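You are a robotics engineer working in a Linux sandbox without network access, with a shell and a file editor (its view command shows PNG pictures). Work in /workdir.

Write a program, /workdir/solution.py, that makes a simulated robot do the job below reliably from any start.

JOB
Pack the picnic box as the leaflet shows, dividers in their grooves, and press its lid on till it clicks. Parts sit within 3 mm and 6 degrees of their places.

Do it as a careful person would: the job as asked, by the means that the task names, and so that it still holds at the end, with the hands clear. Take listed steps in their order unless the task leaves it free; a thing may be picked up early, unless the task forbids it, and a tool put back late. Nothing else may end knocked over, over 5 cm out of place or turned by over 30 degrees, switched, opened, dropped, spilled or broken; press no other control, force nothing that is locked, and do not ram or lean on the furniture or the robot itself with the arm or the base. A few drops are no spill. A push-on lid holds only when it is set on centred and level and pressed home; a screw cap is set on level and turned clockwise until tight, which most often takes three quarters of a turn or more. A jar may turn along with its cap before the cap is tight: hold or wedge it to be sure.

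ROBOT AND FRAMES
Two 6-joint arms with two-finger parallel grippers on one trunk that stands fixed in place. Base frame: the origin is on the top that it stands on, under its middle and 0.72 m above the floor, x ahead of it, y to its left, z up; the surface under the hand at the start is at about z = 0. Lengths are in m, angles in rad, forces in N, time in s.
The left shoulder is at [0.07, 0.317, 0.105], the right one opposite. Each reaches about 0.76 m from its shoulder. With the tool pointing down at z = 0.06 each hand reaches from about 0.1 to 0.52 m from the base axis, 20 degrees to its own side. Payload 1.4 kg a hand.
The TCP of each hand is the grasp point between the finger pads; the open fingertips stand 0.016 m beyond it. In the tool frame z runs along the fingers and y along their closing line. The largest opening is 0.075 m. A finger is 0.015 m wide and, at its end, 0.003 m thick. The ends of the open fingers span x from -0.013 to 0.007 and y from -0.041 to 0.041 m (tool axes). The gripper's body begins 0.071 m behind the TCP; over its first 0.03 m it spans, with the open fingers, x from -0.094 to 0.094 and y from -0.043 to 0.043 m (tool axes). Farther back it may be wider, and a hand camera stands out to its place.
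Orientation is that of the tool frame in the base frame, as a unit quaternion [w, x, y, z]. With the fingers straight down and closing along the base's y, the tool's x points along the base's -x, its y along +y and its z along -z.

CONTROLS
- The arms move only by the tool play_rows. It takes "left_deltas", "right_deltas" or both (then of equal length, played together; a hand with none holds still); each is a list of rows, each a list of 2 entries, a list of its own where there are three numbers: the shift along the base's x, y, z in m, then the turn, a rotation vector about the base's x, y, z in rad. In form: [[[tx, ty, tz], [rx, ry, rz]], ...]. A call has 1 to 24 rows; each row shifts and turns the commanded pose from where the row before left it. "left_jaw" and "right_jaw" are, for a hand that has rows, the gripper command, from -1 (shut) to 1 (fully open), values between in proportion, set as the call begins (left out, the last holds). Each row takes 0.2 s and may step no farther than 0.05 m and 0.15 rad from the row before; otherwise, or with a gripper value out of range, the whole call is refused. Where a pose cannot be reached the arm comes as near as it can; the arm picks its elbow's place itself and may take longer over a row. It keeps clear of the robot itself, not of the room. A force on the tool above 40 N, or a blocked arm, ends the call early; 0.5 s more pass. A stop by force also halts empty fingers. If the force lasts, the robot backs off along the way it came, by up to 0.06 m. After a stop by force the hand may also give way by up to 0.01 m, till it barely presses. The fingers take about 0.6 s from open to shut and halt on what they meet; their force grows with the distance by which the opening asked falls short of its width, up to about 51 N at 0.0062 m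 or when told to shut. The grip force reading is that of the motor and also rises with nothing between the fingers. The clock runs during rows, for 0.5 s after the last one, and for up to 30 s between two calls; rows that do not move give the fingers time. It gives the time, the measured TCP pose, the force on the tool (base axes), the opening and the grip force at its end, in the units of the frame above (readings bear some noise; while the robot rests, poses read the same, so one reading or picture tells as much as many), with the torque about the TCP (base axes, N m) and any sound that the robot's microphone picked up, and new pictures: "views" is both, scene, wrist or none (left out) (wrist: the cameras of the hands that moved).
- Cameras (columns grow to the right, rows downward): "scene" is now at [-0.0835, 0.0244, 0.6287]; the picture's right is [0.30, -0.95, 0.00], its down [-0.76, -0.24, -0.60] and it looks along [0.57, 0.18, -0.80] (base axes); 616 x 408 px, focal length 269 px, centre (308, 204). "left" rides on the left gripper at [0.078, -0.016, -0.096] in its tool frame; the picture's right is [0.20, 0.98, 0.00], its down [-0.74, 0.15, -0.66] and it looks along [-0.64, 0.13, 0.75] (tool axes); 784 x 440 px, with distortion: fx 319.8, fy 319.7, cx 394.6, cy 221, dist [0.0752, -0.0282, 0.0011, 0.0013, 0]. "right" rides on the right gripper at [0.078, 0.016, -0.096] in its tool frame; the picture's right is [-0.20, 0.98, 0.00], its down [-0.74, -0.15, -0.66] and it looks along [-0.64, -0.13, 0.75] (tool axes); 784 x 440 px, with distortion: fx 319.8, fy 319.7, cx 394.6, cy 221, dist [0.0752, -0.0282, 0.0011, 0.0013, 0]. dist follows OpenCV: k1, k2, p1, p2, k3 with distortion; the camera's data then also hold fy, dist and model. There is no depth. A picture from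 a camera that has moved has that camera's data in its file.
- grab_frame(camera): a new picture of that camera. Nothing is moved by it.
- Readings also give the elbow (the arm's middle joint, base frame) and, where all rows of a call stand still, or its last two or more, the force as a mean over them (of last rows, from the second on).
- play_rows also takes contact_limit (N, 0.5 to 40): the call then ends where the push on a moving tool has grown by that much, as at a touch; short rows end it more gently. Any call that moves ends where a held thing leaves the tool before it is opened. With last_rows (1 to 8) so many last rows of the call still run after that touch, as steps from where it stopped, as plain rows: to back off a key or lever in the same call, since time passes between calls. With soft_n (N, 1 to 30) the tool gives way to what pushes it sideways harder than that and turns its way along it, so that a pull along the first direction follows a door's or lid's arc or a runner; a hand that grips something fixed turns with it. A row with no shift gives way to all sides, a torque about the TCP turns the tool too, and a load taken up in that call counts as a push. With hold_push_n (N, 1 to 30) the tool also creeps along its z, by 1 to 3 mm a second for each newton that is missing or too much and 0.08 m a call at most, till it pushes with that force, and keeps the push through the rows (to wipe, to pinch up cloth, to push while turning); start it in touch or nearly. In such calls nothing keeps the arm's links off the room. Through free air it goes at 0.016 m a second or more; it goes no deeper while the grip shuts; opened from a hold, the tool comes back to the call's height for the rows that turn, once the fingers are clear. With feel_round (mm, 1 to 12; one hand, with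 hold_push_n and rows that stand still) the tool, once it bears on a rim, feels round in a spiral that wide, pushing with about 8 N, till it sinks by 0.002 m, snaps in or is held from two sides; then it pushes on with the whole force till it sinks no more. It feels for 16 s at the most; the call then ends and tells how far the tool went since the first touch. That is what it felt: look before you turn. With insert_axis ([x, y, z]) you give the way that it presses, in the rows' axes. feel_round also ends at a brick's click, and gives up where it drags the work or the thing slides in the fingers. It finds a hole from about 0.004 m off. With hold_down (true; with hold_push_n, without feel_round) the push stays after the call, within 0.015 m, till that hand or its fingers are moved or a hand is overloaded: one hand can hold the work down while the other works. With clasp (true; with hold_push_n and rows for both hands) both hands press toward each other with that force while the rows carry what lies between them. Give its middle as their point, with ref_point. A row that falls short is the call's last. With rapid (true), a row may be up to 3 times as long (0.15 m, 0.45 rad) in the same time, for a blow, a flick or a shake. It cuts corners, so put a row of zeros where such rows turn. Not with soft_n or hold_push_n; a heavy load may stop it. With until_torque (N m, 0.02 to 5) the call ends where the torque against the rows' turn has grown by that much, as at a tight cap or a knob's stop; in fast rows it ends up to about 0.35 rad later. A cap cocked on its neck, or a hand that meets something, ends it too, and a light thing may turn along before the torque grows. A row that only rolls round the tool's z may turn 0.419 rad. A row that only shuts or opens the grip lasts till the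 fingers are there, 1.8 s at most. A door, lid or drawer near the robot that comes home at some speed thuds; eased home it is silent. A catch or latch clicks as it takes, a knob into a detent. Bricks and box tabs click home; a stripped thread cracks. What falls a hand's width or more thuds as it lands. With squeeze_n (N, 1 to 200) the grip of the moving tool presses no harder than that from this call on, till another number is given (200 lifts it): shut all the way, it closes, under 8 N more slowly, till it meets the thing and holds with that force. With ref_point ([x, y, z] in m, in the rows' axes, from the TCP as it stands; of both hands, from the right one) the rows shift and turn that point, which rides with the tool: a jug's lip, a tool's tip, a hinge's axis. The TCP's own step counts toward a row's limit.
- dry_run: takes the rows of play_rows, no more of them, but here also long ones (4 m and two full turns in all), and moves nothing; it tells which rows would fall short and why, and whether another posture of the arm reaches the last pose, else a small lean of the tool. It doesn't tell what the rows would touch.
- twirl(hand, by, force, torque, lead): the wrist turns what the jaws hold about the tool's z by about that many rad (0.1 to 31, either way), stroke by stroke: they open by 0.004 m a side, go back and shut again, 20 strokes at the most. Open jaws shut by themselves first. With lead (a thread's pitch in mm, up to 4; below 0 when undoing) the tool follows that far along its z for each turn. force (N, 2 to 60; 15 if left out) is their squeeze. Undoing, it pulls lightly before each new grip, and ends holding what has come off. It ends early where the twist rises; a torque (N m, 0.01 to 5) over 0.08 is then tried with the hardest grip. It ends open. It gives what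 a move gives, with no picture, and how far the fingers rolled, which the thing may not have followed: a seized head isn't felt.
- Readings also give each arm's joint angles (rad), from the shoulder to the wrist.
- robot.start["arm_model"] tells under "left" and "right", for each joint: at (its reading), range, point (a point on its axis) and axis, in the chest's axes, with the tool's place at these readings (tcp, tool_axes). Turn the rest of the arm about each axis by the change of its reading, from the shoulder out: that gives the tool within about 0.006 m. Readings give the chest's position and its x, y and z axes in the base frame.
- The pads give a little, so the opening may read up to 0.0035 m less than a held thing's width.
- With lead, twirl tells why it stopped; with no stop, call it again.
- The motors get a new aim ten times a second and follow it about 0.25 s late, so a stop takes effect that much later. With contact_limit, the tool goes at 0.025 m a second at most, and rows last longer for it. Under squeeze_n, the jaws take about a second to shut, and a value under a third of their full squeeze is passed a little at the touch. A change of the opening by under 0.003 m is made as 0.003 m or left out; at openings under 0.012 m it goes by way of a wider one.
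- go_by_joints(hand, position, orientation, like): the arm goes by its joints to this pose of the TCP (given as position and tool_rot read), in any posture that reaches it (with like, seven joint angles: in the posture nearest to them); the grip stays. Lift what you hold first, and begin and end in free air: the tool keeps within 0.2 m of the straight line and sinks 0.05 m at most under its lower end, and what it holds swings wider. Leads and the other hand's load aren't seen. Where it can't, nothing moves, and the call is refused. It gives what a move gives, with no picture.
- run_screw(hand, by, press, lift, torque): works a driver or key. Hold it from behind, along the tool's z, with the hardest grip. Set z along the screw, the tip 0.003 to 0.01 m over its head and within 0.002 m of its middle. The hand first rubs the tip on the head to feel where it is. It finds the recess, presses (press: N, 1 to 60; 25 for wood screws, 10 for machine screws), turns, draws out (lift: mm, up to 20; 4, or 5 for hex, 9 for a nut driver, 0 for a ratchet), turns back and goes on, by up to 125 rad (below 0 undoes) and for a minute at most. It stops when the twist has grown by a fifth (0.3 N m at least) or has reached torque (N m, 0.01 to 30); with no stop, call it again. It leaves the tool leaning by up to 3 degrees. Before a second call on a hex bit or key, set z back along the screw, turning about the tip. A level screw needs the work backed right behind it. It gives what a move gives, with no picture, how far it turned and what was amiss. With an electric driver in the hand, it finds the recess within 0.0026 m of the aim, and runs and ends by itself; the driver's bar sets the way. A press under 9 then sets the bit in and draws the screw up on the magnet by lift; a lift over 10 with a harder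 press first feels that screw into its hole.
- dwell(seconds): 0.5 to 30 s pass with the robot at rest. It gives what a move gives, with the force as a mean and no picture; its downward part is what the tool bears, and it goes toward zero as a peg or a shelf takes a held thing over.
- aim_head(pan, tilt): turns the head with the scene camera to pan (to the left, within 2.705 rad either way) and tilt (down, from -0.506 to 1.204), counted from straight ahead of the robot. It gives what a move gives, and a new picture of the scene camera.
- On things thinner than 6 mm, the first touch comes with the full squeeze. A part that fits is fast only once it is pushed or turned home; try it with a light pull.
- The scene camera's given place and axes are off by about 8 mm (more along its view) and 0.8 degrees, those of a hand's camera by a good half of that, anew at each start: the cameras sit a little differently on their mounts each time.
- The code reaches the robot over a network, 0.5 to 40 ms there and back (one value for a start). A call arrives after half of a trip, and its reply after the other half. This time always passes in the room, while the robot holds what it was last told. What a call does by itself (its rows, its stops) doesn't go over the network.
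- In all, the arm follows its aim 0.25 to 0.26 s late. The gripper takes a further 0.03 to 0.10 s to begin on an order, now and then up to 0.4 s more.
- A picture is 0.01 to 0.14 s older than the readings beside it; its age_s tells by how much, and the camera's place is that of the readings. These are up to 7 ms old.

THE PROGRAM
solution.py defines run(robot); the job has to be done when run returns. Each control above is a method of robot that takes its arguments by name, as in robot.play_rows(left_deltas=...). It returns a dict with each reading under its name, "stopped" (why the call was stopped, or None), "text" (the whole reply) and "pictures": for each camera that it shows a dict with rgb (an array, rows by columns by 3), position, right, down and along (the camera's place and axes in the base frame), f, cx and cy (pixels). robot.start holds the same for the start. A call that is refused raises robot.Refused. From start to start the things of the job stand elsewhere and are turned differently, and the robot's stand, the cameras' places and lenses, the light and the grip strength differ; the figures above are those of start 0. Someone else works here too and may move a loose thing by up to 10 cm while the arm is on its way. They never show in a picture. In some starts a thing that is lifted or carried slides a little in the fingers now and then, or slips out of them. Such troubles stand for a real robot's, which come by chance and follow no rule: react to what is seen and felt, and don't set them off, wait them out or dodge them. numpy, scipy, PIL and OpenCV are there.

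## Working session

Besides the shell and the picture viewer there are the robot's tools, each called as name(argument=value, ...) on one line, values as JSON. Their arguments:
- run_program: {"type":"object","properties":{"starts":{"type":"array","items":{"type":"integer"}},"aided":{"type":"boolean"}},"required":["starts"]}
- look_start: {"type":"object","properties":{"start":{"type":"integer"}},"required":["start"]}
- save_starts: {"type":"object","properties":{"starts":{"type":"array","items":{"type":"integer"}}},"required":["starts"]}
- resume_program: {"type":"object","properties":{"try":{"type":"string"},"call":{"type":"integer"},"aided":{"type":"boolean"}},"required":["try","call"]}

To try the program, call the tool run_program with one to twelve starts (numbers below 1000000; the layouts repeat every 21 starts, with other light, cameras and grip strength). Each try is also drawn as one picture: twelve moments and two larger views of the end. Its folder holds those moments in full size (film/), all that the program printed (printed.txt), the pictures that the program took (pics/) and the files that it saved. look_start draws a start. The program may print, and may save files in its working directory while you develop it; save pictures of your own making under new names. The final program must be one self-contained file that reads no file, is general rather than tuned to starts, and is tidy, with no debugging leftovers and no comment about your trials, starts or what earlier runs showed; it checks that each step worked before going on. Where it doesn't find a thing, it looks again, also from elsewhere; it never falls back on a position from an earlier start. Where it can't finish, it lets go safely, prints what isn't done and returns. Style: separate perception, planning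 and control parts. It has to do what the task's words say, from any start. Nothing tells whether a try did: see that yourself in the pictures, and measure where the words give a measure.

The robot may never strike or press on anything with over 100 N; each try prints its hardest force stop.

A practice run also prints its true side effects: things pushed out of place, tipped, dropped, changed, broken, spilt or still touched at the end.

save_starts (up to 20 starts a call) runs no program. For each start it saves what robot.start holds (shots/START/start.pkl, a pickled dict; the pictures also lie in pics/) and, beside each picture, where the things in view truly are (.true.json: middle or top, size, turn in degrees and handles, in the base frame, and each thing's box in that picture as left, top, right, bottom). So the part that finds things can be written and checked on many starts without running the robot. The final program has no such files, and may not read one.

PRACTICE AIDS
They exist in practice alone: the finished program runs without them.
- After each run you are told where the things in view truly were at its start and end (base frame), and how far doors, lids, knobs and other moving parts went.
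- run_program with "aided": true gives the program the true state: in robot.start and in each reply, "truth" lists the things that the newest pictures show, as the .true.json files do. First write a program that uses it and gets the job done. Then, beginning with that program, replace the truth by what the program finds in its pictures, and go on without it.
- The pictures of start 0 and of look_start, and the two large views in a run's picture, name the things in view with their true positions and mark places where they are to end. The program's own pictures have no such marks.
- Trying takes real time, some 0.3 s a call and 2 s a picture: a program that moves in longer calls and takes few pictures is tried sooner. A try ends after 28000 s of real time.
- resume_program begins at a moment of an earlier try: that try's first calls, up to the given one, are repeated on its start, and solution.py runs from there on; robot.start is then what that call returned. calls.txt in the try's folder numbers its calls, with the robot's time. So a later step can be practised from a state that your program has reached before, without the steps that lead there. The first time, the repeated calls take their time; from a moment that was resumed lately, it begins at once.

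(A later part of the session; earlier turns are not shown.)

```bash
cd /workdir; cat src/e_plan.py
```

```text
# ======================================================================================
# Planning
# ======================================================================================

IMPOSSIBLE = 1e3
EASY_REACH = 0.66
RUN_UPS = np.array([4.5, 7.5, 10.5]) * MM    # lightly shut fingers close in 3 mm steps; from here, one ends in a slight dent


def _gripper_cloud():
    """Points on a shut gripper, and the side that each moves to as it opens."""
    points = []
    for z in (15.8, 14, 12, 10, 8, 5.5, 3, 0, -4, -8, -13, -19, -26, -35, -47, -55):
        back, front, inner, outer = (np.interp(z, FINGER[:, 0], column) for column in FINGER.T[1:])
        across = np.linspace(back, front, 4 if z > -10 else 5)
        points += [(x, side * outer, z, side) for side in (-1, 1) for x in across]
        points += [(x, side * inner, z, side) for side in (-1, 1) for x in (back, front)]
    points += [(x, y, z, 0) for x in (-94, -45, 10) for y in (-62, -25, 25, 62) for z in (-58, -95)]
    points += [(x, y, z, 0) for x, z in ((35, -125), (68, -96), (86, -89), (102, -108), (-80, -166)) for y in (-27, 0, 27)]
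    points = np.array(points, float)
    return points[:, :3] * MM, points[:, 3:] * (0, 1, 0)


GRIPPER, GRIPPER_SIDES = _gripper_cloud()
PADS = (abs(GRIPPER[:, 1]) < 1 * MM) & (GRIPPER[:, 2] > -15 * MM)


def gripper_points(width):
    return GRIPPER + GRIPPER_SIDES * np.reshape(width, np.shape(width) + (1, 1)) / 2


def load_points(hand):
    """Points on a gripper and on what it holds, in the tool's frame."""
    held = [carry(hand.held.local, hand.held.kind.points)] if hand.held else []
    return np.vstack([gripper_points(hand.width), *held])


def clearance(points, obstacles, enough, floor=True):
    """For each set of points, the distance to the table or the nearest (solid, pose)."""
    flat = points.reshape(-1, 3)
    room = np.minimum(flat[:, 2], enough) if floor else np.full(len(flat), enough)
    low, high = flat.min(0), flat.max(0)
    for solid, pose in obstacles:
        centre = pose[:3, :3] @ solid.centre + pose[:3, 3]
        extent = abs(pose[:3, :3]) @ (solid.high - solid.low) / 2 + enough
        if (centre + extent > low).all() and (centre - extent < high).all():
            near = np.flatnonzero(flat[:, 2] < centre[2] + extent[2])
            near = near[(abs(flat[near, :2] - centre[:2]) < extent[:2]).all(1)]
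            room[near] = np.minimum(room[near], solid.distance(carry(inverse(pose), flat[near])))
    return room.reshape(points.shape[:-1]).min(-1)


@dataclass(eq=False)
class Grip:
    """A way of holding a part: the tool's pose in the part's frame, up to the part's symmetry."""
    tool: np.ndarray
    width: float
    span: float     # the width as the open fingers pass it
    cost: float
    final: bool     # whether the part may go into the box held like this


def spins(kind):
    return turn(2, np.arange(0, 360, 10 if kind.is_round else 180) * DEG)


def grips(kind):
    """Steep grips for the box, flat ones for a long reach, and ones from the side for a toppled thing."""
    if kind in DIVIDERS:
        ways = itertools.product((0, 10, 20), (0,), kind.bites, (0,), (0,))
    elif kind is LID:
        ways = [*itertools.product((-15, 0, 10, 20, 30, 40), (0,), kind.bites, (0, 90), (0,)),
                *itertools.product((47, 54, 59, 63), (0, -15), kind.bites, (0, -15, 15), (0,)),
                *itertools.product((47, 54, 59, 63), (0,), kind.bites, (90, 78, 102, 67, 113), (0,))]
    else:
        sides = (0,) if kind.is_round else (0, 90)
        ways = [*itertools.product((-44, -36, -15, 0, 10, 20, 30, 40), (0,), kind.bites, sides, (0,)),
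                *itertools.product((47, 53, 57, 62, 68), (0, -5, -9)[:3 * kind.is_round or 1], kind.bites[-2:], sides, (0,)),
                *itertools.product((47, 54), (0,), kind.bites[:1], (0,), (0, -14, 14)),
                *itertools.product((-90, -70, 70, 90), (0,), kind.bites[:len(kind.topples)], (0,), (0,))]
    found = []
    for pitch, offset, bite, side, roll in ways:
        tool = (shift(offset * MM, 0, bite * MM) @ turn(2, side * DEG) @ turn(0, roll * DEG) @ turn(1, -pitch * DEG)
                @ DOWN @ shift(*-BITE))
        skew = abs((side + 45) % 90 - 45)
        heights, halves = kind.solids[0].layers.T[[0, 1 if side > 45 else 2]]
        width = 2 * np.interp(np.linspace(bite - 5.5, bite + 12) * MM, heights, halves).max()
        cost = 0.15 * kind.bites.index(bite) + 0.3 * (side > 45) + 0.1 * (abs(roll) + skew) + abs(offset) * 0.15 * kind.small
        final = not side and not roll and -20 < pitch <= (30 if kind.small else 20)
        found.append(Grip(tool, width, width + 0.6 * MM * skew, cost, final))
    return found


@dataclass
class Move:
    """One pick and set-down: the hand, its pose in the part's frame, and the part's next resting pose."""
    hand: Hand
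    tool: np.ndarray
    width: float
    opening: float
    spot: np.ndarray = None     # None for the part's place in the box
    stroke: list = None         # poses that the part is led through before it is set down


class Planner:
    """Chooses hands, grips, stops on the way and routes."""

    def __init__(self, scene):
        self.scene = scene
        self.hands = list(scene.hands.values())
        self.barred = []    # (hand, tool pose) that the robot would not reach

    def place(self, thing):
        """Where the leaflet puts a thing, in the base frame."""
        if thing.kind is LID:
            return self.scene.box.pose @ shift(z=20 * MM)
        kind, u, v, angle = PLAN[self.scene.parts.index(thing)]
        level = FLOOR + CUP_FLOOR * (kind in CAKES)
        return self.scene.box.pose @ shift(u * MM, v * MM, level) @ turn(2, angle * DEG)

    def delivery(self, thing):
        """Where a thing is let go: just above its place, and for a cake halfway towards the middle of its cup."""
        pose = shift(z=(3 if thing.kind in CAKES else 0.5) * MM) @ self.place(thing)
        if thing.kind in CAKES:
            cup = self.scene.parts[self.scene.parts.index(thing) - len(CAKES)]
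            pose[:2, 3] += (cup.middle - self.place(cup)[:3, 3])[:2] / 2
        return pose

    def stands(self, thing):
        """Two slanting poses in which a divider can be stood on the box's floor, clear of the grooves."""
        middle = self.scene.box.pose @ shift(0 if thing.kind is LONG_DIVIDER else -40 * MM, -24.5 * MM, FLOOR)
        along = heading(self.place(thing)) - heading(middle)
        return [middle @ turn(2, along + slant * DEG) for slant in (-22, 22)]

    def misfit(self, thing):
        """How far a thing is from its place, as a share of what is allowed."""
        if thing.lost or thing.parent is not self.scene.box:
            return np.inf
        kind, off = thing.kind, inverse(self.place(thing)) @ thing.pose
        cosine = off[2, 2] if kind.is_round else (abs(np.diag(off)[:3]).sum() - 1) / 2
        shares = [norm(carry(off, kind.middle[None])[0] - kind.middle) / (3 * MM), np.arccos(min(cosine, 1)) / (6 * DEG)]
        if not kind.small:
            shares.append(abs(carry(off, kind.points)[:, 2] - kind.points[:, 2]).max() / (3.5 * MM))
        return max(shares)

    def error(self, thing):  #DEV
        off = inverse(self.place(thing)) @ thing.pose  #DEV
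        off = off @ turn(2, -heading(off) if thing.kind.is_round else np.pi * (off[0, 0] < 0))  #DEV
        return np.r_[(carry(off, thing.kind.middle[None])[0] - thing.kind.middle) / MM, rotvec(off[:3, :3]) / DEG]  #DEV
  #DEV
    def next_part(self):
        """The first part in the leaflet's order that is not yet packed; of like parts, the nearest goes first."""
        parts = self.scene.parts
        first = next((thing for thing in parts if not thing.packed), None)
        if first is None or first.parent:
            return first
        nearest = min((thing for thing in parts if thing.kind is first.kind and not thing.parent),
                      key=lambda t: np.inf if t.lost else self.remoteness(t))
        i, j = parts.index(first), parts.index(nearest)
        parts[i], parts[j] = nearest, first
        return nearest

    def cruise(self):
        """A height above everything on the table but the leaflet."""
        lid = self.scene.lid
        return (90 if lid.parent is self.scene.box else 68) * MM

    def obstacles(self, *but):
        poses = [(t, t.pose) for t in self.scene.things if t.known and t not in but and not isinstance(t.parent, Hand)]
        fixed = [(solid, np.eye(4)) for solid in TRUNK]
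        fixed += [(solid, shift(*hand.linkage.base)) for solid in FOOT for hand in self.hands]
        fixed += [(COUNTER, self.scene.mat.pose)] if self.scene.mat.known else []
        return [(solid, pose) for thing, pose in poses for solid in thing.solids] + fixed

    def _slack(self, hand, poses):
        """How far a hand's joints keep from their limits at true poses; none where the robot has declined to go."""
        slack = hand.linkage.slack(hand.reading_for(poses, rounds=1))
        for barred in (pose for owner, pose in self.barred if owner is hand):
            alike = (poses * barred)[..., :3, :3].sum((-1, -2)) > 1 + 2 * np.cos(12 * DEG)
            slack[alike & (norm(poses[..., :3, 3] - barred[:3, 3]) < 0.02)] = 0
        return slack

    def _rate(self, thing, pose, tools, widths, gap, tolerance=-0.2 * MM):
        """Cost per hand of each tool pose (part's frame) on a thing at a pose, and the room it leaves."""
        poses = pose @ tools
        slack = np.array([np.minimum(self._slack(hand, poses), self._slack(hand, raised(hand, poses, 0.045)) + 0.03)
                          for hand in self.hands])
        room = np.full(slack.shape[1:], -1.0)
        usable = slack.max(0) > 0.04
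        if usable.any():
            own = [(solid, pose) for solid in thing.solids[1:] if thing.kind is LID]
            widths = np.broadcast_to(widths, usable.shape)[usable]
            shut = gripper_points(np.maximum(widths - 5 * MM, 0.75 * widths))[:, PADS]
            points = carry(poses[usable], np.hstack([gripper_points(widths + 2 * gap), shut]))
            room[usable] = clearance(points, self.obstacles(thing) + own, 10 * MM)
        straight = np.array([hand.linkage.joints(poses)[..., 2] - 0.5 for hand in self.hands]).clip(0)
        cost = (np.exp(-(slack.clip(0) - 0.04) / 0.12) + 1.5 * np.exp(-straight / 0.25) + 3 * np.exp(-straight / 0.07)
                + 2 * np.exp(-room.clip(-2 * MM) / (1.5 * MM)) + 3 * (1 + poses[..., 2, 2]))
        return np.where((slack > 0.04) & (room > -tolerance), cost, IMPOSSIBLE), room

    def choose(self, thing, prefer=None, strokes=None):
        """The best next move for a thing: into the box, to a free spot, or through a stroke and back. None if there is none."""
        kind, options = thing.kind, grips(thing.kind)
        tools = spins(kind) @ np.array([grip.tool for grip in options])[:, None]
        spans = np.array([[grip.span] for grip in options])
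        own = np.array([grip.cost for grip in options])
        final = np.array([grip.final for grip in options])

        def rate(pose):
            return self._rate(thing, pose, tools, spans, 3.5 * MM)[0].min(-1)

        put = np.full((2, len(options)), IMPOSSIBLE)
        put[:, final] = self._rate(thing, self.delivery(thing), tools[final], spans[final], 1.5 * MM)[0].min(-1)
        gap = (1.5 if thing.parent and kind.small else 3.5) * MM
        pick, room = self._rate(thing, thing.pose, tools, spans, gap)
        if prefer:
            kept = inverse(thing.pose) @ prefer[1]
            pick += 0.5 * (3 - (tools[..., :3, :3] * kept[:3, :3]).sum((-1, -2))).clip(max=0.6)
            pick[1 - self.hands.index(prefer[0])] += 1
        take = pick.min(-1) + own
        plans = [(take + put, None)]
        if strokes:
            plans = [(take + rate(stroke[0]) + rate(stroke[-1]), thing.pose, stroke) for stroke in strokes]
        elif kind not in DIVIDERS and 2.8 < plans[0][0].min() and take.min() < IMPOSSIBLE:
            for standing, leaning, lying in self._stops(thing):
                upright = rate(standing)
                onward = (upright + own + put).min() + 1
                plans.append((take + upright + onward, standing))
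                if min(total.min() for total, _ in plans) >= IMPOSSIBLE:
                    plans += [(take + rate(pose) + onward + 1, pose) for pose in leaning]
                    for pose in lying:
                        there = rate(pose)
                        plans.append((take + there + (there + own + upright).min() + onward + 3, pose))
        total, *way = min(plans, key=lambda plan: plan[0].min())
        if total.min() >= IMPOSSIBLE:
            return None
        hand, index = np.unravel_index(total.argmin(), total.shape)
        grip, spin = options[index], pick[hand, index].argmin()
        gap += np.clip(room[index, spin] / 2, 0, 4.5 * MM)
        opening = grip.span + 2 * gap
        if not kind.squeeze:
            opening = grip.width + max(run_up for run_up in RUN_UPS if run_up <= max(opening - grip.width, RUN_UPS[0]))
        move = Move(self.hands[hand], tools[index, spin], grip.width, min(opening, OPEN), *way)
        move.cost = total.min(), room[index, spin]  #DEV
        return move

    def _stops(self, thing):
        """Poses at free spots: each an upright one, ones that keep the thing's lean, and ones that leave it lying."""
        kind, lean = thing.kind, np.arccos(min(abs(thing.pose[2, 2]), 1))
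        for spot in self._free_spots(thing):
            turned = [resting(kind, turn(2, yaw) @ thing.pose, spot[:3, 3]) for yaw in np.arange(12) * 30 * DEG]
            for k in range(1 if kind.is_round else 6):
                leaning = turned if k == 0 and 3 * DEG < lean < 35 * DEG else []
                yield spot @ turn(2, k * 30 * DEG), leaning, turned if k == 0 and lean >= 35 * DEG else []

    def nearest_foot(self, point):
        return min((hand.linkage.base for hand in self.hands), key=lambda foot: norm(point - foot))

    def remoteness(self, thing):
        return norm(thing.middle - self.nearest_foot(thing.middle))

    def strokes(self, thing):
        """Ways to rake a far thing nearer in a corner of the lid, round the mat's edge if it stands off the mat."""
        scene, foot, margin = self.scene, self.nearest_foot(thing.middle), 12 * MM
        radius, axes = thing.kind.half.max(), scene.mat.pose[:3, :2].T
        axes = axes * np.sign(axes @ (foot - thing.middle))[:, None]
        path = [thing.middle * (1, 1, 0)]
        grounded = scene.on_mat(path[0])[0] < 3 * MM - radius and thing.pose[2, 2] > np.cos(7 * DEG)
        while len(path) < 4 or (norm(path[-1] - foot) > EASY_REACH - margin and len(path) < 30):
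            steps = path[-1] + margin * np.array([(foot - path[-1]) / norm(foot - path[-1]), *axes])
            climbs = scene.on_mat(steps) > max(scene.on_mat(path[-1])[0] + 0.1 * MM, -radius - margin - 3 * MM)
            path.append(steps[np.argmin(climbs & grounded)])
        height = max(carry(thing.pose, thing.kind.points)[:, 2].max() - 22 * MM, MAT.height + 4 * MM)
        strokes = [[shift(*point + (half - radius - margin) @ axes + (0, 0, height)) @ turn(2, heading(scene.mat.pose) + yaw)
                    for point in path] for half, yaw in ((LID_HOLLOW, 0), (LID_HOLLOW[::-1], 90 * DEG))]
        return [stroke for stroke in strokes if all(self.vacant(scene.lid, pose, thing, scene.cloth) for pose in stroke)]

    def refuge(self, hand, width):
        """A free spot at which the held thing can be set down as it is held; None if there is none."""
        stops = list(self._stops(hand.held))
        poses = [stop[0] for stop in stops] + [pose for stop in stops for pose in stop[1] + stop[2]]
        return next((pose for pose in poses if self.set_down(hand, pose, width)), None)

    def vacant(self, thing, pose, *but):
        others, own = self.obstacles(thing, self.scene.mat, *but), [(solid, pose) for solid in thing.solids]
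        theirs = np.vstack([carry(there, solid.points) for solid, there in others])
        return min(clearance(points, solids, 5 * MM, floor=False)
                   for points, solids in ((carry(pose, thing.kind.points), others), (theirs, own))) > 2 * MM

    def _free_spots(self, thing):
        """Bare, level places to set a thing down: one handy for each arm, and one that both reach."""
        grid = np.stack(np.meshgrid(np.arange(-0.4, 0.4, 0.015), np.arange(-0.27, 0.13, 0.015), [0.0]), -1)
        points = carry(self.scene.mat.pose, grid.reshape(-1, 3))
        inside = self.scene.on_mat(points)
        size = thing.kind.radius if thing.kind.small else norm(thing.kind.half)
        room = clearance(points[:, None] + (0, 0, 0.017), self.obstacles(thing, self.scene.mat), 0.2, floor=False) - size
        level = (abs(inside) > size + 5 * MM) if thing.kind.small else inside > 0.07
        reach = np.array([norm(points - hand.linkage.base) for hand in self.hands])
        crowding = 2 * np.exp(-room / 0.025) + IMPOSSIBLE * ~(level & (room > 8 * MM)) + 0.3 * (inside < 0)
        awkward = ((reach - 0.33) / 0.13) ** 2
        points[:, 2] = MAT.height * (inside > 0)
        costs = [crowding + extra for extra in (*awkward, awkward.mean(0))]
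        picks = dict.fromkeys(cost.argmin() for cost in costs if cost.min() < 4)
        return [shift(*points[i]) @ turn(2, heading(self.scene.mat.pose)) for i in picks]

    def set_down(self, hand, pose, width):
        """The spin of the held thing at a pose that suits the hand best, its room and its cost; None if none does."""
        thing, options = hand.held, spins(hand.held.kind)
        costs, room = self._rate(thing, pose, options @ inverse(thing.local), width, 1.5 * MM, tolerance=1.5 * MM)
        cost = costs[self.hands.index(hand)]
        return (options[cost.argmin()], room[cost.argmin()], cost.min()) if cost.min() < IMPOSSIBLE else None

    def viewpoint(self, point, across, distance):
        """A hand, and its pose for a look at a point from a distance; the view crosses a direction, if one is given."""
        tilts, swings, further = (grid.ravel() for grid in np.meshgrid(
            np.arange(0, 67, 11) * DEG, np.arange(-100, 101, 20) * DEG, (0, 0.04, 0.1, 0.2)))
        views = []
        for hand in self.hands:
            x, y, _ = point - hand.linkage.base
            poses = shift(*point) @ turn(2, np.arctan2(y, x)) @ turn(1, -tilts) @ turn(2, swings) @ DOWN
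            poses[:, :3, 3] += (0.2 * poses[:, :3, 0] - poses[:, :3, 2]) * (distance + 16 * MM + further)[:, None]
            poses[:, 2, 3] += (self.cruise() - carry(poses, load_points(hand))[..., 2].min(1)).clip(0)
            room = clearance(carry(poses, gripper_points(OPEN)), self.obstacles(), 12 * MM)
            slack = self._slack(hand, poses)
            costs = (np.hypot(x, y) + 0.17 * tilts + 0.05 * abs(swings) + 5 * further + 50 * (12 * MM - room)
                     + (poses[:, :3, 0] @ across) ** 2 + 0.2 * np.exp(-slack.clip(0) / 0.15)
                     + IMPOSSIBLE * ((slack < 0.06) | (room < 2 * MM)))
            views.append((costs.min(), hand, poses[costs.argmin()]))
        return min(views, key=lambda view: view[0])[1:]

    def beats(self, thing):
        """Points to search from close by: where a thing's paint was seen from afar, then where least has been seen."""
        scene, points = self.scene, []
        for hint in scene.hints.pop(thing.kind, [])[::-1]:
            taken = points + [t.middle for t in scene.parts if t.sure]
            if all(norm((hint - point)[:2]) > 0.025 for point in taken):
                points.append(hint)
        near = norm(AROUND_MAT[:, None] - AROUND_MAT) < 0.08
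        for k in range(18 * scene.mat.known):
            if k % 2 and points:
                yield points.pop(0)
                continue
            cells = carry(scene.mat.pose, AROUND_MAT)
            reach = np.min([norm(cells - hand.linkage.base) for hand in self.hands], 0)
            odds = scene.unsearched * (reach > 0.08) * (reach < 0.78) * (norm(cells) > 0.08)
            best = (odds * (near @ odds)).argmax()
            scene.unsearched[near[best]] *= 0.4
            yield cells[best]

    def parking(self, hand, point=np.zeros(3)):
        """A pose out of the way near the arm's foot: higher over furniture, and aside if the other arm has to reach near there."""
        outward = np.sign(hand.linkage.base[1]) * (65 if norm(point - hand.linkage.base) < 0.22 else 15) * DEG
        spot = shift(*hand.linkage.base) @ turn(2, outward) @ shift(0.28 if hand.held is self.scene.lid else 0.2)
        low, high = spot @ shift(z=0.15) @ DOWN, spot @ shift(0.02, 0, 0.27) @ turn(1, -40 * DEG) @ DOWN
        return low if clearance(carry(low, load_points(hand)), self.obstacles(), 25 * MM) > 20 * MM else high

    def crowds(self, idle, busy, point):
        """Whether an idle hand stands near the line on which the other arm reaches for a point."""
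        line = np.linspace(busy.linkage.base, point, 12)
        here = idle.pose[:3, 3]
        return norm((line - here)[:, :2]).min() < 0.3 and norm(here - self.parking(idle, point)[:3, 3]) > 0.04

    def route(self, hand, start, goal):
        """Readings along a free way between two readings, clear of the table's things and the leaflet."""
        linkage, obstacles = hand.linkage, self.obstacles()
        cloud = load_points(hand)
        first, last = linkage.joints(start), linkage.joints(goal)
        share = np.linspace(0, 1, 41)
        straight = linkage.tool(first + (last - first) * share[:, None])
        true = hand.pose @ inverse(hand.reading)
        lowest = carry(true @ straight, cloud)[..., 2].min(1)
        bulge = np.sin(share * np.pi).clip(0) ** 0.7
        sag = (np.minimum(np.interp(share, (0, 1), lowest[[0, -1]]), self.cruise()) - lowest).clip(0)
        detours = np.array(list(itertools.product(*[(0, -0.05, 0.05, -0.12, 0.12)] * 2, (0, 0.02, 0.05))))
        best = None
        for detour in detours[norm(detours).argsort(kind="stable")]:
            way = straight.copy()
            way[:, :3, 3] += np.outer(sag, (0, 0, 1)) + np.outer(bulge, detour)
            room = clearance(carry(true @ way, cloud), obstacles, 15 * MM)
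            needed = np.minimum(room[0] + 0.06 * share, room[-1] + 0.06 * (1 - share)).clip(max=max(room[[0, -1]].min(), 5 * MM))
            merit = (room - needed).min() - (linkage.slack(way[1:-1]).min() < 0.005)
            if best is None or merit > best[0]:
                best = merit, way
            if merit > -1 * MM:
                break
        return best[1]


def raised(hand, poses, height):
    """Tool poses lifted by a height, and drawn in as far as a stretched arm needs for that."""
    lifted = shift(z=height) @ poses
    lifted[..., :3, 3] += hand.linkage.overreach(lifted @ inverse(poses) @ hand.reading_for(poses, rounds=1))
    return lifted
```

```bash
cd /workdir; cat src/f_control.py
```

```text
# ======================================================================================
# Control: moving an arm
# ======================================================================================

class Setback(Exception):
    """A step did not work out and has to be begun again."""


class Arm:
    """Moves one hand, and passes on to the scene what the robot reports."""

    STRIDE, SWING, ROWS = 0.04, 0.14, 24
    STICTION = np.array([6, 7, 12, 10, 7, 6]) * 1e-3    # how far a joint's aim may stray before it follows
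    SETTLING = (2.2, -1.6, 1.05, -0.5, 0)

    def __init__(self, robot, planner, hand):
        self.robot, self.planner, self.scene, self.hand = robot, planner, planner.scene, hand
        self.command, self.settled = hand.reading, 1
        self.snapped = False    # whether the lid has been heard to snap on while this hand held it

    def _length(self, step):
        return max(norm(step[:3]) / self.STRIDE, norm(step[3:]) / self.SWING)

    def _falls_short(self, reply):
        return any(key.startswith(self.hand.name + " hand") for key in reply)

    def play(self, *readings, still=0, opening=None, **options):
        """Lead the arm through readings, a row or more for each."""
        name, rows = self.hand.name, []
        for start, end in zip((self.command, *readings), readings):
            step = step_between(start, end)
            count = int(self._length(step)) + 1
            rows += [(step / count).reshape(2, 3).tolist()] * count
        rows += [[[0, 0, 0], [0, 0, 0]]] * still
        if opening is not None:
            options[name + "_jaw"] = float(np.clip(2 * opening / OPEN - 1, -1, 1))
        for first in range(0, len(rows), self.ROWS):
            try:
                reply = self.robot.play_rows(**{name + "_deltas": rows[first:first + self.ROWS]}, **options)
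            except self.robot.Refused as refusal:
                self.resume()
                raise Setback(str(refusal))
            self.scene.read(reply)
            self.snapped |= self.hand.held is self.scene.lid and any(word in reply.get("heard", "") for word in ("snap", "click"))
            log("HEARD", reply["heard"]) if "heard" in reply else 0  #DEV
            short = self._falls_short(reply)
            if readings and (short or "force" in (reply["stopped"] or "")):
                self.planner.barred.append((self.hand, self.hand.truth(readings[-1])))
            if short or reply["stopped"]:
                log("STOP", reply["stopped"], [(k, v) for k, v in reply.items() if " hand" in k])  #DEV
                self.resume()
                raise Setback(reply["stopped"] or "the arm does not reach there")
        self.command = readings[-1] if readings else self.command

    def resume(self):
        """Go on from where the tool has got to."""
        self.command, self.settled = self.hand.reading, 0

    def _reading_for(self, pose):
        reading = self.hand.reading_for(pose)
        if self.hand.linkage.joints(reading)[2] < Linkage.BEND + 0.08:
            self.planner.barred.append((self.hand, pose))
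            raise Setback("the arm would be overstretched")
        return reading

    def _rocked(self, reading, amount):
        """A reading with every joint rocked a little, in the way that shifts the fingertips least."""
        linkage = self.hand.linkage
        joints = linkage.joints(reading)
        ways = np.array(list(itertools.product((1,), *[(1, -1)] * 4, (1,)))) * self.STICTION
        way = ways[norm((linkage.tool(joints + ways) - linkage.tool(joints))[:, :3, 3]).argmin()]
        rocked = (joints + amount * way).clip(np.minimum(linkage.LOW, joints), np.maximum(linkage.HIGH, joints))
        return linkage.tool(rocked) @ inverse(linkage.tool(joints)) @ reading

    def slide(self, *poses, settle=True, **options):
        """Go straight through true poses. Rocking the joints on the way keeps their friction from holding them back."""
        way = [self.command]
        for pose in poses:
            start, step = way[-1], step_between(way[-1], self._reading_for(pose))
            count = max(int(max(norm(step[:3]) / (9 * MM), norm(step[3:]) / 0.07)) + 1, min(len(poses), 2))
            way += [stepped(start, step * k / count) for k in range(1, count + 1)]
        amounts = [1.6 * (-1) ** k for k in range(len(way) - 2, 0, -1)] + list(self.SETTLING if settle else [0])
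        self.play(*map(self._rocked, way[1:] + way[-1:] * len(self.SETTLING), amounts), **options)
        lag = step_between(self.command, self.hand.reading)
        log("   slide", lag * 1e3, self.hand.force)  #DEV
        if settle and (norm(lag[:3]) < 2.5 * MM or self.settled == 0):
            self.settled += 1
            self.command = stepped(self.command, lag / min(self.settled, 6))

    def miss(self, pose, lever=25 * MM):
        """How far the worst of the points within a lever's length of the pads is from where it should be."""
        step = step_between(self.hand.pose @ shift(*BITE), pose @ shift(*BITE))
        return max(norm(step[:3]), lever * norm(step[3:]))

    def steer(self, goal, tolerance, lever=25 * MM, rounds=3, watch=(), **options):
        """Slide to a goal, which each look refines, until the tool is seen within the tolerance of it."""
        for _ in range(rounds):
            self.slide(goal(), **options)
            self.look(*watch)
            log("   miss", step_between(self.hand.pose, goal()) * 1e3)  #DEV
            if self.miss(goal(), lever) < tolerance:
                return
        if self.miss(goal(), lever) > tolerance + 3 * MM:
            raise Setback("the hand does not get where it should")

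    def lowest(self, pose):
        """The height of the lowest point of the gripper, or of what it holds, at a tool pose."""
        return carry(pose, load_points(self.hand))[:, 2].min()

    def above(self, pose):
        """A pose raised clear of everything on the table, with the wrist bent no further than it can."""
        linkage = self.hand.linkage
        reading = self.hand.reading_for(raised(self.hand, pose, max(self.planner.cruise() - self.lowest(pose), 0)))
        joints = linkage.joints(reading)
        eased = np.r_[joints[:3], joints.clip(linkage.LOW + 0.03, linkage.HIGH - 0.03)[3:]]
        return self.hand.truth(linkage.tool(eased) @ inverse(linkage.tool(joints)) @ reading)

    def rise(self):
        if self.lowest(self.hand.pose) < self.planner.cruise() - 8 * MM:
            self.slide(self.above(self.hand.pose), settle=False)
        if self.lowest(self.hand.pose) < self.planner.cruise() - 14 * MM:
            self.resume()
            self.slide(self.above(self.hand.pose))

    def reaches(self, *poses):
        """Ask the robot whether it would travel to a true pose and slide on to others; if not, the last is barred."""
        self.rise()
        readings = [self.hand.reading_for(pose) for pose in poses]
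        way = [self.command, *self.planner.route(self.hand, self.hand.reading, readings[0])[5::5], *readings[1:]]
        rows = [step_between(start, end).reshape(2, 3).tolist() for start, end in zip(way, way[1:])]
        reply = self.robot.dry_run(**{self.hand.name + "_deltas": rows})
        if self._falls_short(reply):
            log("BARRED", reply["text"][:130])  #DEV
            self.planner.barred.append((self.hand, poses[-1]))
        return not self._falls_short(reply)

    def travel(self, pose, opening=None):
        """Go over everything on the table to a true pose."""
        self.rise()
        way, kept = self.planner.route(self.hand, self.hand.reading, self._reading_for(pose)), [self.command]
        for reading, after in zip(way[1:], way[2:]):
            turned = abs(self.hand.linkage.joints(after) - self.hand.linkage.joints(kept[-1]))[:3].max()
            if self._length(step_between(kept[-1], after)) >= 1 or turned > self.SWING:
                kept.append(reading)
        self.play(*kept[1:], way[-1], still=2, opening=opening)
        log("   travel", step_between(self.hand.pose, pose) * 1e3)  #DEV

    def look(self, *watch):
        """Take a picture, which has to show the watched things."""
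        self.scene.observe(self.hand.name, self.robot.grab_frame(camera=self.hand.name)["pictures"][self.hand.name])
        self.expect(*watch)

    def expect(self, *things):
        for thing in things:
            if not self.scene.shows(thing):
                if thing is not self.hand.held:
                    self.scene.lose(thing)
                raise Setback("the %s is not where it was" % thing.kind.name)

    def work_jaws(self, *readings, **order):
        """Give the fingers an order and time; food that gives in them is easily reported as gone, so that is ignored."""
        with contextlib.suppress(Setback):
            self.play(*readings, still=not readings, **order)

    def close(self, width, squeeze):
        """Shut the fingers on something of a width, with a force or else till it is slightly dented; tells if they hold it."""
        if squeeze:
            self.play(still=1, opening=0, squeeze_n=squeeze)
            return self.holds(width)
        start, force = self.hand.width, 1
        for tries_left in range(4, -1, -1):
            self.work_jaws(shift(z=0.2 * MM) @ self.command, self.command, opening=0, squeeze_n=force)
            dent = width - self.hand.width
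            log(" nip", "%.1f" % ((start - width) * 1e3), force, "%.1f" % (dent * 1e3), self.hand.grip)  #DEV
            if dent > width / 3:
                return False
            if (1.5 * MM < dent < 4.6 * MM and self.hand.grip < 3.5) or not tries_left:
                break
            force = min(self.hand.grip + 0.6, 3) if dent < 0 and self.hand.grip > 1.3 else 1
            self.work_jaws(opening=max(start, width + RUN_UPS[0]), squeeze_n=200)
        self.work_jaws(opening=self.hand.width + 0.2 * MM, squeeze_n=200)
        return dent > 1.5 * MM or self.holds(width)

    def holds(self, width):
        """Whether the fingers bear on something of about this width."""
        forces = [self.hand.grip]
        while np.mean(forces) < 1.2 and len(forces) < 3:
            self.work_jaws()
            forces.append(self.hand.grip)
        log(" holds", self.hand.width * 1e3, width * 1e3, forces)  #DEV
        return np.mean(forces) > 0.5 and 0.5 * width < self.hand.width < 1.2 * width + 3 * MM


# ======================================================================================
# Control: the job
# ======================================================================================

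class Packer:
    """Packs the parts one by one, and checks each step by sight or touch."""

    ATTEMPTS = 12

    def __init__(self, robot):
        self.robot, self.scene = robot, Scene(robot.start)
        self.planner = Planner(self.scene)
        self.arms = {hand: Arm(robot, self.planner, hand) for hand in self.planner.hands}
        self.attempts, self.placings = Counter(), Counter()
        self.reviews, self.reviewed = 0, False
        self.since = 0      # the count of pictures when the last review began
        self.move, self.unseen = None, 0
        self.gaze = robot.start["head pan, tilt"]

    @property
    def closed(self):
        return any(arm.snapped for arm in self.arms.values())

    def run(self):
        self.scene.observe("scene", self.robot.start["pictures"]["scene"])
        self.finish()

    def finish(self):
        while (thing := self.upcoming()) and self.attempts[thing] < self.ATTEMPTS:
            checkpoint(self, thing)  #DEV
            self.attempts[thing] += 1
            try:
                self.advance(thing)
            except Setback as setback:
                print("Setback with the %s: %s" % (thing.kind.name, setback))
                log("SETBACK", setback)  #DEV
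        self.withdraw()
        undone = [t.kind.name for t in self.scene.parts if not t.packed or self.planner.misfit(t) > 1]
        undone += ["lid"] * (not self.closed)
        print("Not done: " + ", ".join(undone) if undone else "The box is packed and its lid has clicked home.")

    def leeway(self, thing):
        """The share of the tolerance that a part may use up: little at first, more once it has been set right."""
        return max(min(0.5 + 0.17 * self.placings[thing], 1.2), 0.95 * (self.reviews > 0))

    def upcoming(self):
        """The thing to deal with next; the box itself stands for a look at it from both sides."""
        scene = self.scene
        held = [hand.held for hand in self.arms if hand.held]
        if held or self.closed:
            return None if self.closed else held[0]
        part = self.planner.next_part()
        if not scene.box.sure or not (part or self.reviewed):
            return scene.box
        return part or scene.lid

    def advance(self, thing):
        """Bring a thing one stage nearer to where it belongs."""
        self.steady()
        if thing is self.scene.box:
            return self.review()
        self.locate(self.scene.box)
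        if not isinstance(thing.parent, Hand):
            self.locate(thing)
            packable = thing.parent is self.scene.box and thing.kind is not LID
            if packable and (self.verified(thing) or not self.mendable(thing)):
                log("PACKED", thing.kind.name, "%.2f" % self.planner.misfit(thing))  #DEV
                thing.packed = True
                return
            if self.beyond_reach(thing):
                return self.rake(thing)
            self.pick(thing)
            self.reviewed &= thing.kind is LID or self.reviews > 2
        self.scene.focus, arm = thing, self.arms[thing.parent]
        if self.move.spot is not None or self.unseen > 1 or not self.planner.set_down(arm.hand, self.planner.delivery(thing), self.move.width):
            self.set_aside(arm)
        elif thing.kind in DIVIDERS:
            self.insert(arm)
        elif thing.kind is LID:
            self.cover(arm)
        else:
            self.put(arm, lambda: self.planner.delivery(thing), self.scene.box)

    def steady(self):
        """Make sure that what should be in a hand still is, and that both hands are clear of the table's things."""
        for hand, arm in self.arms.items():
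            if hand.held:
                arm.play(still=3)
            if hand.held and not arm.holds(hand.girth):
                arm.look()
                if not self.scene.shows(hand.held) or hand.held.kind.squeeze:
                    print("The %s has slipped out of the fingers." % hand.held.kind.name)
                    self.scene.lose(hand.held)
                    arm.play(still=2, opening=min(hand.girth + 20 * MM, OPEN))
            arm.rise()

    def withdraw(self):
        """Set down whatever is still held, and draw both hands back."""
        for hand, arm in self.arms.items():
            steps = [] if self.closed else [self.steady, lambda: hand.held and self.set_aside(arm)]
            for step in steps + [lambda: hand.held and self.lower(arm), lambda: arm.travel(self.planner.parking(hand))]:
< truncated lines 295-303 >
...scene"])

    def make_way(self, arm, point):
        """Draw the other arm back if it stands near a point."""
        for other in self.arms.values():
            if other is not arm and self.planner.crowds(other.hand, arm.hand, point):
                other.travel(self.planner.parking(other.hand, point))

    def inspect(self, point, across=np.zeros(3), distance=0.07):
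        """Look at a point with the hand that reaches it best, across a direction if one is given."""
        for _ in range(12):
            hand, pose = self.planner.viewpoint(point, across, distance)
            arm = self.arms[hand]
            self.make_way(arm, point)
            if arm.reaches(pose):
                break
        else:
            raise Setback("no hand gets a view of it")
        arm.travel(pose, opening=None if hand.held or hand.width > 20 * MM else OPEN)
        arm.look()
        return arm

    def review(self):
        """Look at the box from its long side and its short side, and note which parts are still in their places."""
        box = self.scene.box
        self.locate(box)
        packed, self.since = [thing for thing in self.scene.parts if thing.packed], self.scene.count
        for thing in packed:
            thing.packed = not thing.kind.small
        try:
            for axis in (0, 1) if packed else (1,):
                self.inspect(box.middle, box.pose[:3, axis], 0.09)
        finally:
            for thing in packed:
                thing.packed = thing.seen > self.since and self.planner.misfit(thing) < 0.95
        self.reviewed = len(packed) == len(self.scene.parts)
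        self.reviews += self.reviewed
        log("REVIEW", " ".join("%.2f" % self.planner.misfit(t) + "?" * (t.seen <= self.since) for t in packed))  #DEV

    def mendable(self, thing):
        """Whether a part that is off its place can be taken out again."""
        return self.attempts[thing] < self.ATTEMPTS - 2 and self.planner.choose(thing) is not None

    def verified(self, thing):
        """Whether a part in the box is in its place; if that is in doubt, it is looked at from two sides."""
        for axis in (0, 1):
            if thing.seen <= self.since or self.leeway(thing) < self.planner.misfit(thing) < 3:
                self.inspect(thing.middle, thing.pose[:3, axis] if thing.kind in DIVIDERS else self.scene.box.pose[:3, axis])
        if thing.lost:
            raise Setback("it is not where it was put")
        return self.planner.misfit(thing) <= self.leeway(thing)

    def lookouts(self, thing):
        """Look ever more widely for a thing, pausing after each look."""
        yield
        if thing.parent:
            yield self.inspect(thing.middle, thing.pose[:3, 0])
        yield self.overview()
        if thing.known:
            yield self.inspect(thing.middle, distance=0.1)
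        for hand, arm in self.arms.items():
            arm.travel(self.planner.parking(hand))
        for sideways, down in ((0, 0), (0.5, -0.15), (-0.6, 0), (0, 0.25)):
            yield self.overview(sideways, down)
        for point in self.planner.beats(thing):
            with contextlib.suppress(Setback):
                self.inspect(point, distance=0.1)
            yield

    def locate(self, thing):
        """Find a thing and confirm it from close by."""
        self.scene.focus = thing
        for _ in self.lookouts(thing):
            if not thing.lost and not thing.sure:
                count = self.scene.count
                for axis in (0, 1):
                    if not thing.sure:
                        self.inspect(thing.middle, np.zeros(3) if thing.kind.small and not axis else thing.pose[:3, axis])
                if thing.seen > count:
                    thing.sure = True
                else:
                    self.scene.refute(thing)
                    if thing.kind.small and self.planner.next_part() is not thing:
                        raise Setback("it was something else")
            if not thing.lost:
                return
        self.scene.phantoms.clear()
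        self.scene.unsearched[:] = 1
        self.attempts[thing] += self.ATTEMPTS // 3
        raise Setback("the %s is not to be found" % thing.kind.name)

    # ---- taking -----------------------------------------------------------------------

    def approach(self, thing, strokes):
        """Hover over a thing, ready for the best grip on it as it is seen from there."""
        prefer = None
        for _ in range(40):
            thing.reconsider()
            move = self.planner.choose(thing, prefer, strokes)
            if move is None:
                break
            arm, pose = self.arms[move.hand], thing.pose @ move.tool
            if prefer and prefer[0] is arm.hand and arm.miss(arm.above(pose), 0.06) < 25 * MM:
                if arm.reaches(arm.above(pose), pose):
                    return arm, move
                continue
            log("pick", thing.kind.name, move.hand.name, np.array(move.cost) * (1, 1e3), thing.middle * 1e3, "tilt %.0f" % (np.arccos(-(thing.pose @ move.tool)[2, 2]) / DEG), move.spot is None)  #DEV
            self.make_way(arm, thing.middle)
            if arm.reaches(arm.above(pose), pose):
                arm.travel(arm.above(pose), move.opening - 7 * MM * (not thing.kind.squeeze))
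                arm.look(thing)
                prefer = move.hand, pose
        self.planner.barred.clear()
        thing.sure = False
        raise Setback("no grip reaches it")

    def pick(self, thing, strokes=None):
        arm, move = self.approach(thing, strokes)
        height = carry(thing.pose, thing.kind.points)[:, 2].max() + 7 * MM - arm.lowest(thing.pose @ move.tool)
        arm.steer(lambda: raised(arm.hand, thing.pose @ move.tool, np.clip(height, 10 * MM, 40 * MM)), 3 * MM,
                  watch=[thing], opening=move.opening)
        if thing.reconsider():
            raise Setback("it lies the other way round")
        arm.steer(lambda: thing.pose @ move.tool, 1.8 * MM)
        if not arm.close(move.width, thing.kind.squeeze):
            arm.play(still=3, opening=move.opening, squeeze_n=200)
            self.scene.lose(thing)
            raise Setback("the fingers did not close on it")
        self.scene.take(arm.hand, thing, inverse(move.tool), move.width)
        self.move, self.unseen = move, 0
        arm.rise()

    def beyond_reach(self, thing):
        """Whether a far part has no grip, or has withstood the grips tried on it."""
        far = thing.kind.small and self.planner.remoteness(thing) > EASY_REACH + 0.015
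        return far and (self.attempts[thing] % 4 == 0 or self.planner.choose(thing) is None)

    def rake(self, thing):
        """Draw a part nearer under the lid, which is then in hand and has to be set aside."""
        lid = self.scene.lid
        self.locate(lid)
        strokes = self.planner.strokes(thing)
        if not strokes:
            raise Setback("it is out of reach")
        self.pick(lid, strokes)
        arm, stroke, seen = self.arms[lid.parent], self.move.stroke, thing.middle
        log("rake", len(stroke), stroke[0][:3, 3] * 1e3, stroke[-1][:3, 3] * 1e3)  #DEV
        goal, _ = self.bring(arm, lambda: shift(*(thing.middle - seen) * (1, 1, 0)) @ stroke[0], None)
        arm.steer(lambda: goal(shift(z=32 * MM)), 4 * MM, 0.1)
        arm.steer(goal, 3 * MM, 0.1)
        ways = [pose @ inverse(stroke[0]) for pose in stroke[1:]]
        poses = [way @ goal() for way in ways]
        thing.put(ways[-2] @ thing.pose, spread(np.array([10, 10, 3]), 8))
        thing.sure = False
        arm.slide(*poses, settle=False)
        arm.rise()

    # ---- setting down -----------------------------------------------------------------

    def bring(self, arm, target, parent):
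        """Carry the held thing to above a target; gives a function for the tool's pose there, and the room it has."""
        thing = arm.hand.held

        def goal(offset=np.eye(4)):
            return target() @ choice[0] @ offset @ inverse(thing.local)

        self.make_way(arm, target()[:3, 3])
        while choice := self.planner.set_down(arm.hand, target(), self.move.width):
            if arm.reaches(arm.above(goal()), goal()):
                break
        else:
            raise Setback("it cannot be set down as it is held")
        log("bring room", choice[1] * 1e3)  #DEV
        arm.travel(arm.above(goal()))
        arm.look(*[parent] * bool(parent))
        if not self.scene.shows(thing) and self.unseen < 2:
            self.unseen += 1
            raise Setback("it is not seen in the fingers")
        return goal, choice[1]

    def release(self, arm, parent, opening):
        thing = arm.hand.held
        opening = min(max(opening, arm.hand.width + 3.2 * MM), OPEN)
        arm.play(still=2, opening=opening)
        if arm.hand.girth + 3 * MM < arm.hand.width < opening - 2.5 * MM:     # the fingers are wedged in something
            arm.play(still=2, opening=arm.hand.width - 3 * MM)
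        self.scene.leave(arm.hand, parent, self.planner.place(thing)[2, 3] if parent else self.scene.level(thing.middle))
        self.placings[thing] += parent is not None
        arm.rise()
        if thing.kind in DIVIDERS:
            arm = self.inspect(thing.middle, thing.pose[:3, 0])
        else:
            arm.look()
        arm.expect(thing)
        log("DONE", thing.kind.name, "%.2f" % self.planner.misfit(thing), self.planner.error(thing))  #DEV

    def put(self, arm, target, parent):
        goal, room = self.bring(arm, target, parent)
        if parent is None and not self.planner.vacant(arm.hand.held, target()):
            raise Setback("something lies on the spot")
        if parent:
            arm.steer(lambda: shift(z=35 * MM) @ goal(), 1.2 * MM, watch=[parent])
        arm.steer(goal, (1.2 if parent else 2.5) * MM, rounds=2)
        cupped = parent and arm.hand.held.kind in CAKES
        self.release(arm, parent, self.move.width + 2 * np.clip(room, 1.2 * MM, (1.7 if cupped else 6) * MM))

    def set_aside(self, arm):
        """Set the held thing down on a free spot, to be taken again in a better grip."""
        spot, hand = self.move.spot, arm.hand
        if spot is None or not self.planner.vacant(hand.held, spot) or not self.planner.set_down(hand, spot, self.move.width):
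            spot = self.move.spot = self.planner.refuge(hand, self.move.width)
        if spot is None:
            raise Setback("there is no free spot for it")
        self.put(arm, lambda: spot, None)

    def lower(self, arm):
        """Lower the held thing where it is until it touches, and let go."""
        with contextlib.suppress(Setback):
            arm.slide(shift(z=-arm.lowest(arm.hand.pose)) @ arm.hand.pose, settle=False, contact_limit=4)
        self.release(arm, None, OPEN)

    def square(self, arm):
        """Press the held divider on the box's floor in a light grip, so that it sits square in the fingers."""
        thing, box = arm.hand.held, self.scene.box
        ratings = [self.planner.set_down(arm.hand, pose, self.move.width) for pose in self.planner.stands(thing)]
        side = np.argmin([rating[2] if rating else np.inf for rating in ratings])
        goal, _ = self.bring(arm, lambda: self.planner.stands(thing)[side], box)
        arm.steer(lambda: goal(shift(z=14 * MM)), 2 * MM, watch=[box])
        arm.slide(goal(shift(z=-3 * MM)), settle=False, opening=0, squeeze_n=5)
        arm.close(self.move.width, thing.kind.squeeze)
        arm.look()
        self.scene.seat(arm.hand, FLOOR)
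        log("   seated", twist_of(arm.hand.held.local @ self.move.tool) * 1e3, arm.hand.force)  #DEV

    def insert(self, arm):
        """Feel the far end into its groove and push it home along the box, then feel the near end down into its own."""
        thing, box = arm.hand.held, self.scene.box
        self.square(arm)
        goal, _ = self.bring(arm, lambda: self.planner.place(thing), box)
        half, near = thing.kind.half[0], -np.sign((goal() @ thing.local)[:3, 0] @ box.pose[:3, :2].sum(1))

        def stage(height, back, dip=7, far_side=0, near_side=0):
            """The tool's pose for the near end's height, the far end's dip and either end's sidestep, in mm."""
            end = shift(near * half)
            slant = turn(2, near * (near_side - far_side) * MM / half / 2) @ turn(1, -near * dip * MM / half / 2)
            return goal(shift(near * back * MM, near_side * MM, height * MM) @ end @ slant @ inverse(end))

        def offset():
            """How far the divider's middle is from its place, back towards the near end and up."""
            there = inverse(goal() @ thing.local) @ thing.pose
            return near * there[0, 3], there[2, 3]

        arm.steer(lambda: stage(34, 9), 1.5 * MM, half, watch=[box, thing])
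        arm.steer(lambda: stage(25, 9), 0.9 * MM, half)
        for sway, home in ((1.2, 2.2), (2, 2.8), (3, 3.4)):
            first = 5 if thing.kind is LONG_DIVIDER else 7.5
            ways = zip((first, first - 1, first - 2, first - 3, first - 4, 0, -1), sway * np.array([0, 1, -1, 1, -1, 0.4, 0]))
            arm.slide(*[stage(25, back, 7, side, side / 2) for back, side in ways])
            self.scene.jostle()
            arm.look()
            log("   home", np.array(offset()) * 1e3, self.planner.error(thing))  #DEV
            if offset()[0] < home * MM:
                break
        else:
            raise Setback("it has not found its first groove")
        arm.steer(lambda: stage(24, -0.6, 5), 0.9 * MM, half, rounds=2)
        ways = zip((22, 21, 20, 19, 18, 15), (0, 1.2, -1.2, 1.8, -1.8, 0))
        arm.slide(*[stage(height, -0.5, 2, 0, side) for height, side in ways])
        for _ in range(2):
            self.scene.jostle()
            arm.look()
            log("   in", np.array(offset()) * 1e3, self.planner.error(thing), arm.hand.force)  #DEV
            if arm.hand.force[2] > 6 and offset()[1] > 9 * MM:
                raise Setback("it has not found its second groove")
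            arm.slide(stage(-1, 0, 0))
        self.release(arm, box, 15 * MM)

    def cover(self, arm):
        """Set the lid on, centred and level, and press it ever harder until it snaps."""
        lid, box = arm.hand.held, self.scene.box
        goal, _ = self.bring(arm, lambda: self.planner.place(lid), box)
        arm.steer(lambda: goal(shift(z=24 * MM)), 1.5 * MM, 0.1, watch=[box])
        arm.steer(lambda: goal(shift(z=13 * MM)), 1 * MM, 0.1)
        seat = goal()
        arm.slide(shift(z=2 * MM) @ seat)
        for depth in range(3, 28, 4):
            if not arm.snapped and arm.hand.force[2] < 28:
                arm.play(arm.hand.reading_for(shift(z=-depth * MM) @ seat), still=2)
                log("   press", depth, arm.hand.force)  #DEV
        arm.slide(seat, settle=False)
        if not arm.snapped:
            self.scene.jostle()
            raise Setback("it has not snapped on")
        self.release(arm, box, self.move.width + 16 * MM)


def run(robot):
    Packer(robot).run()
```

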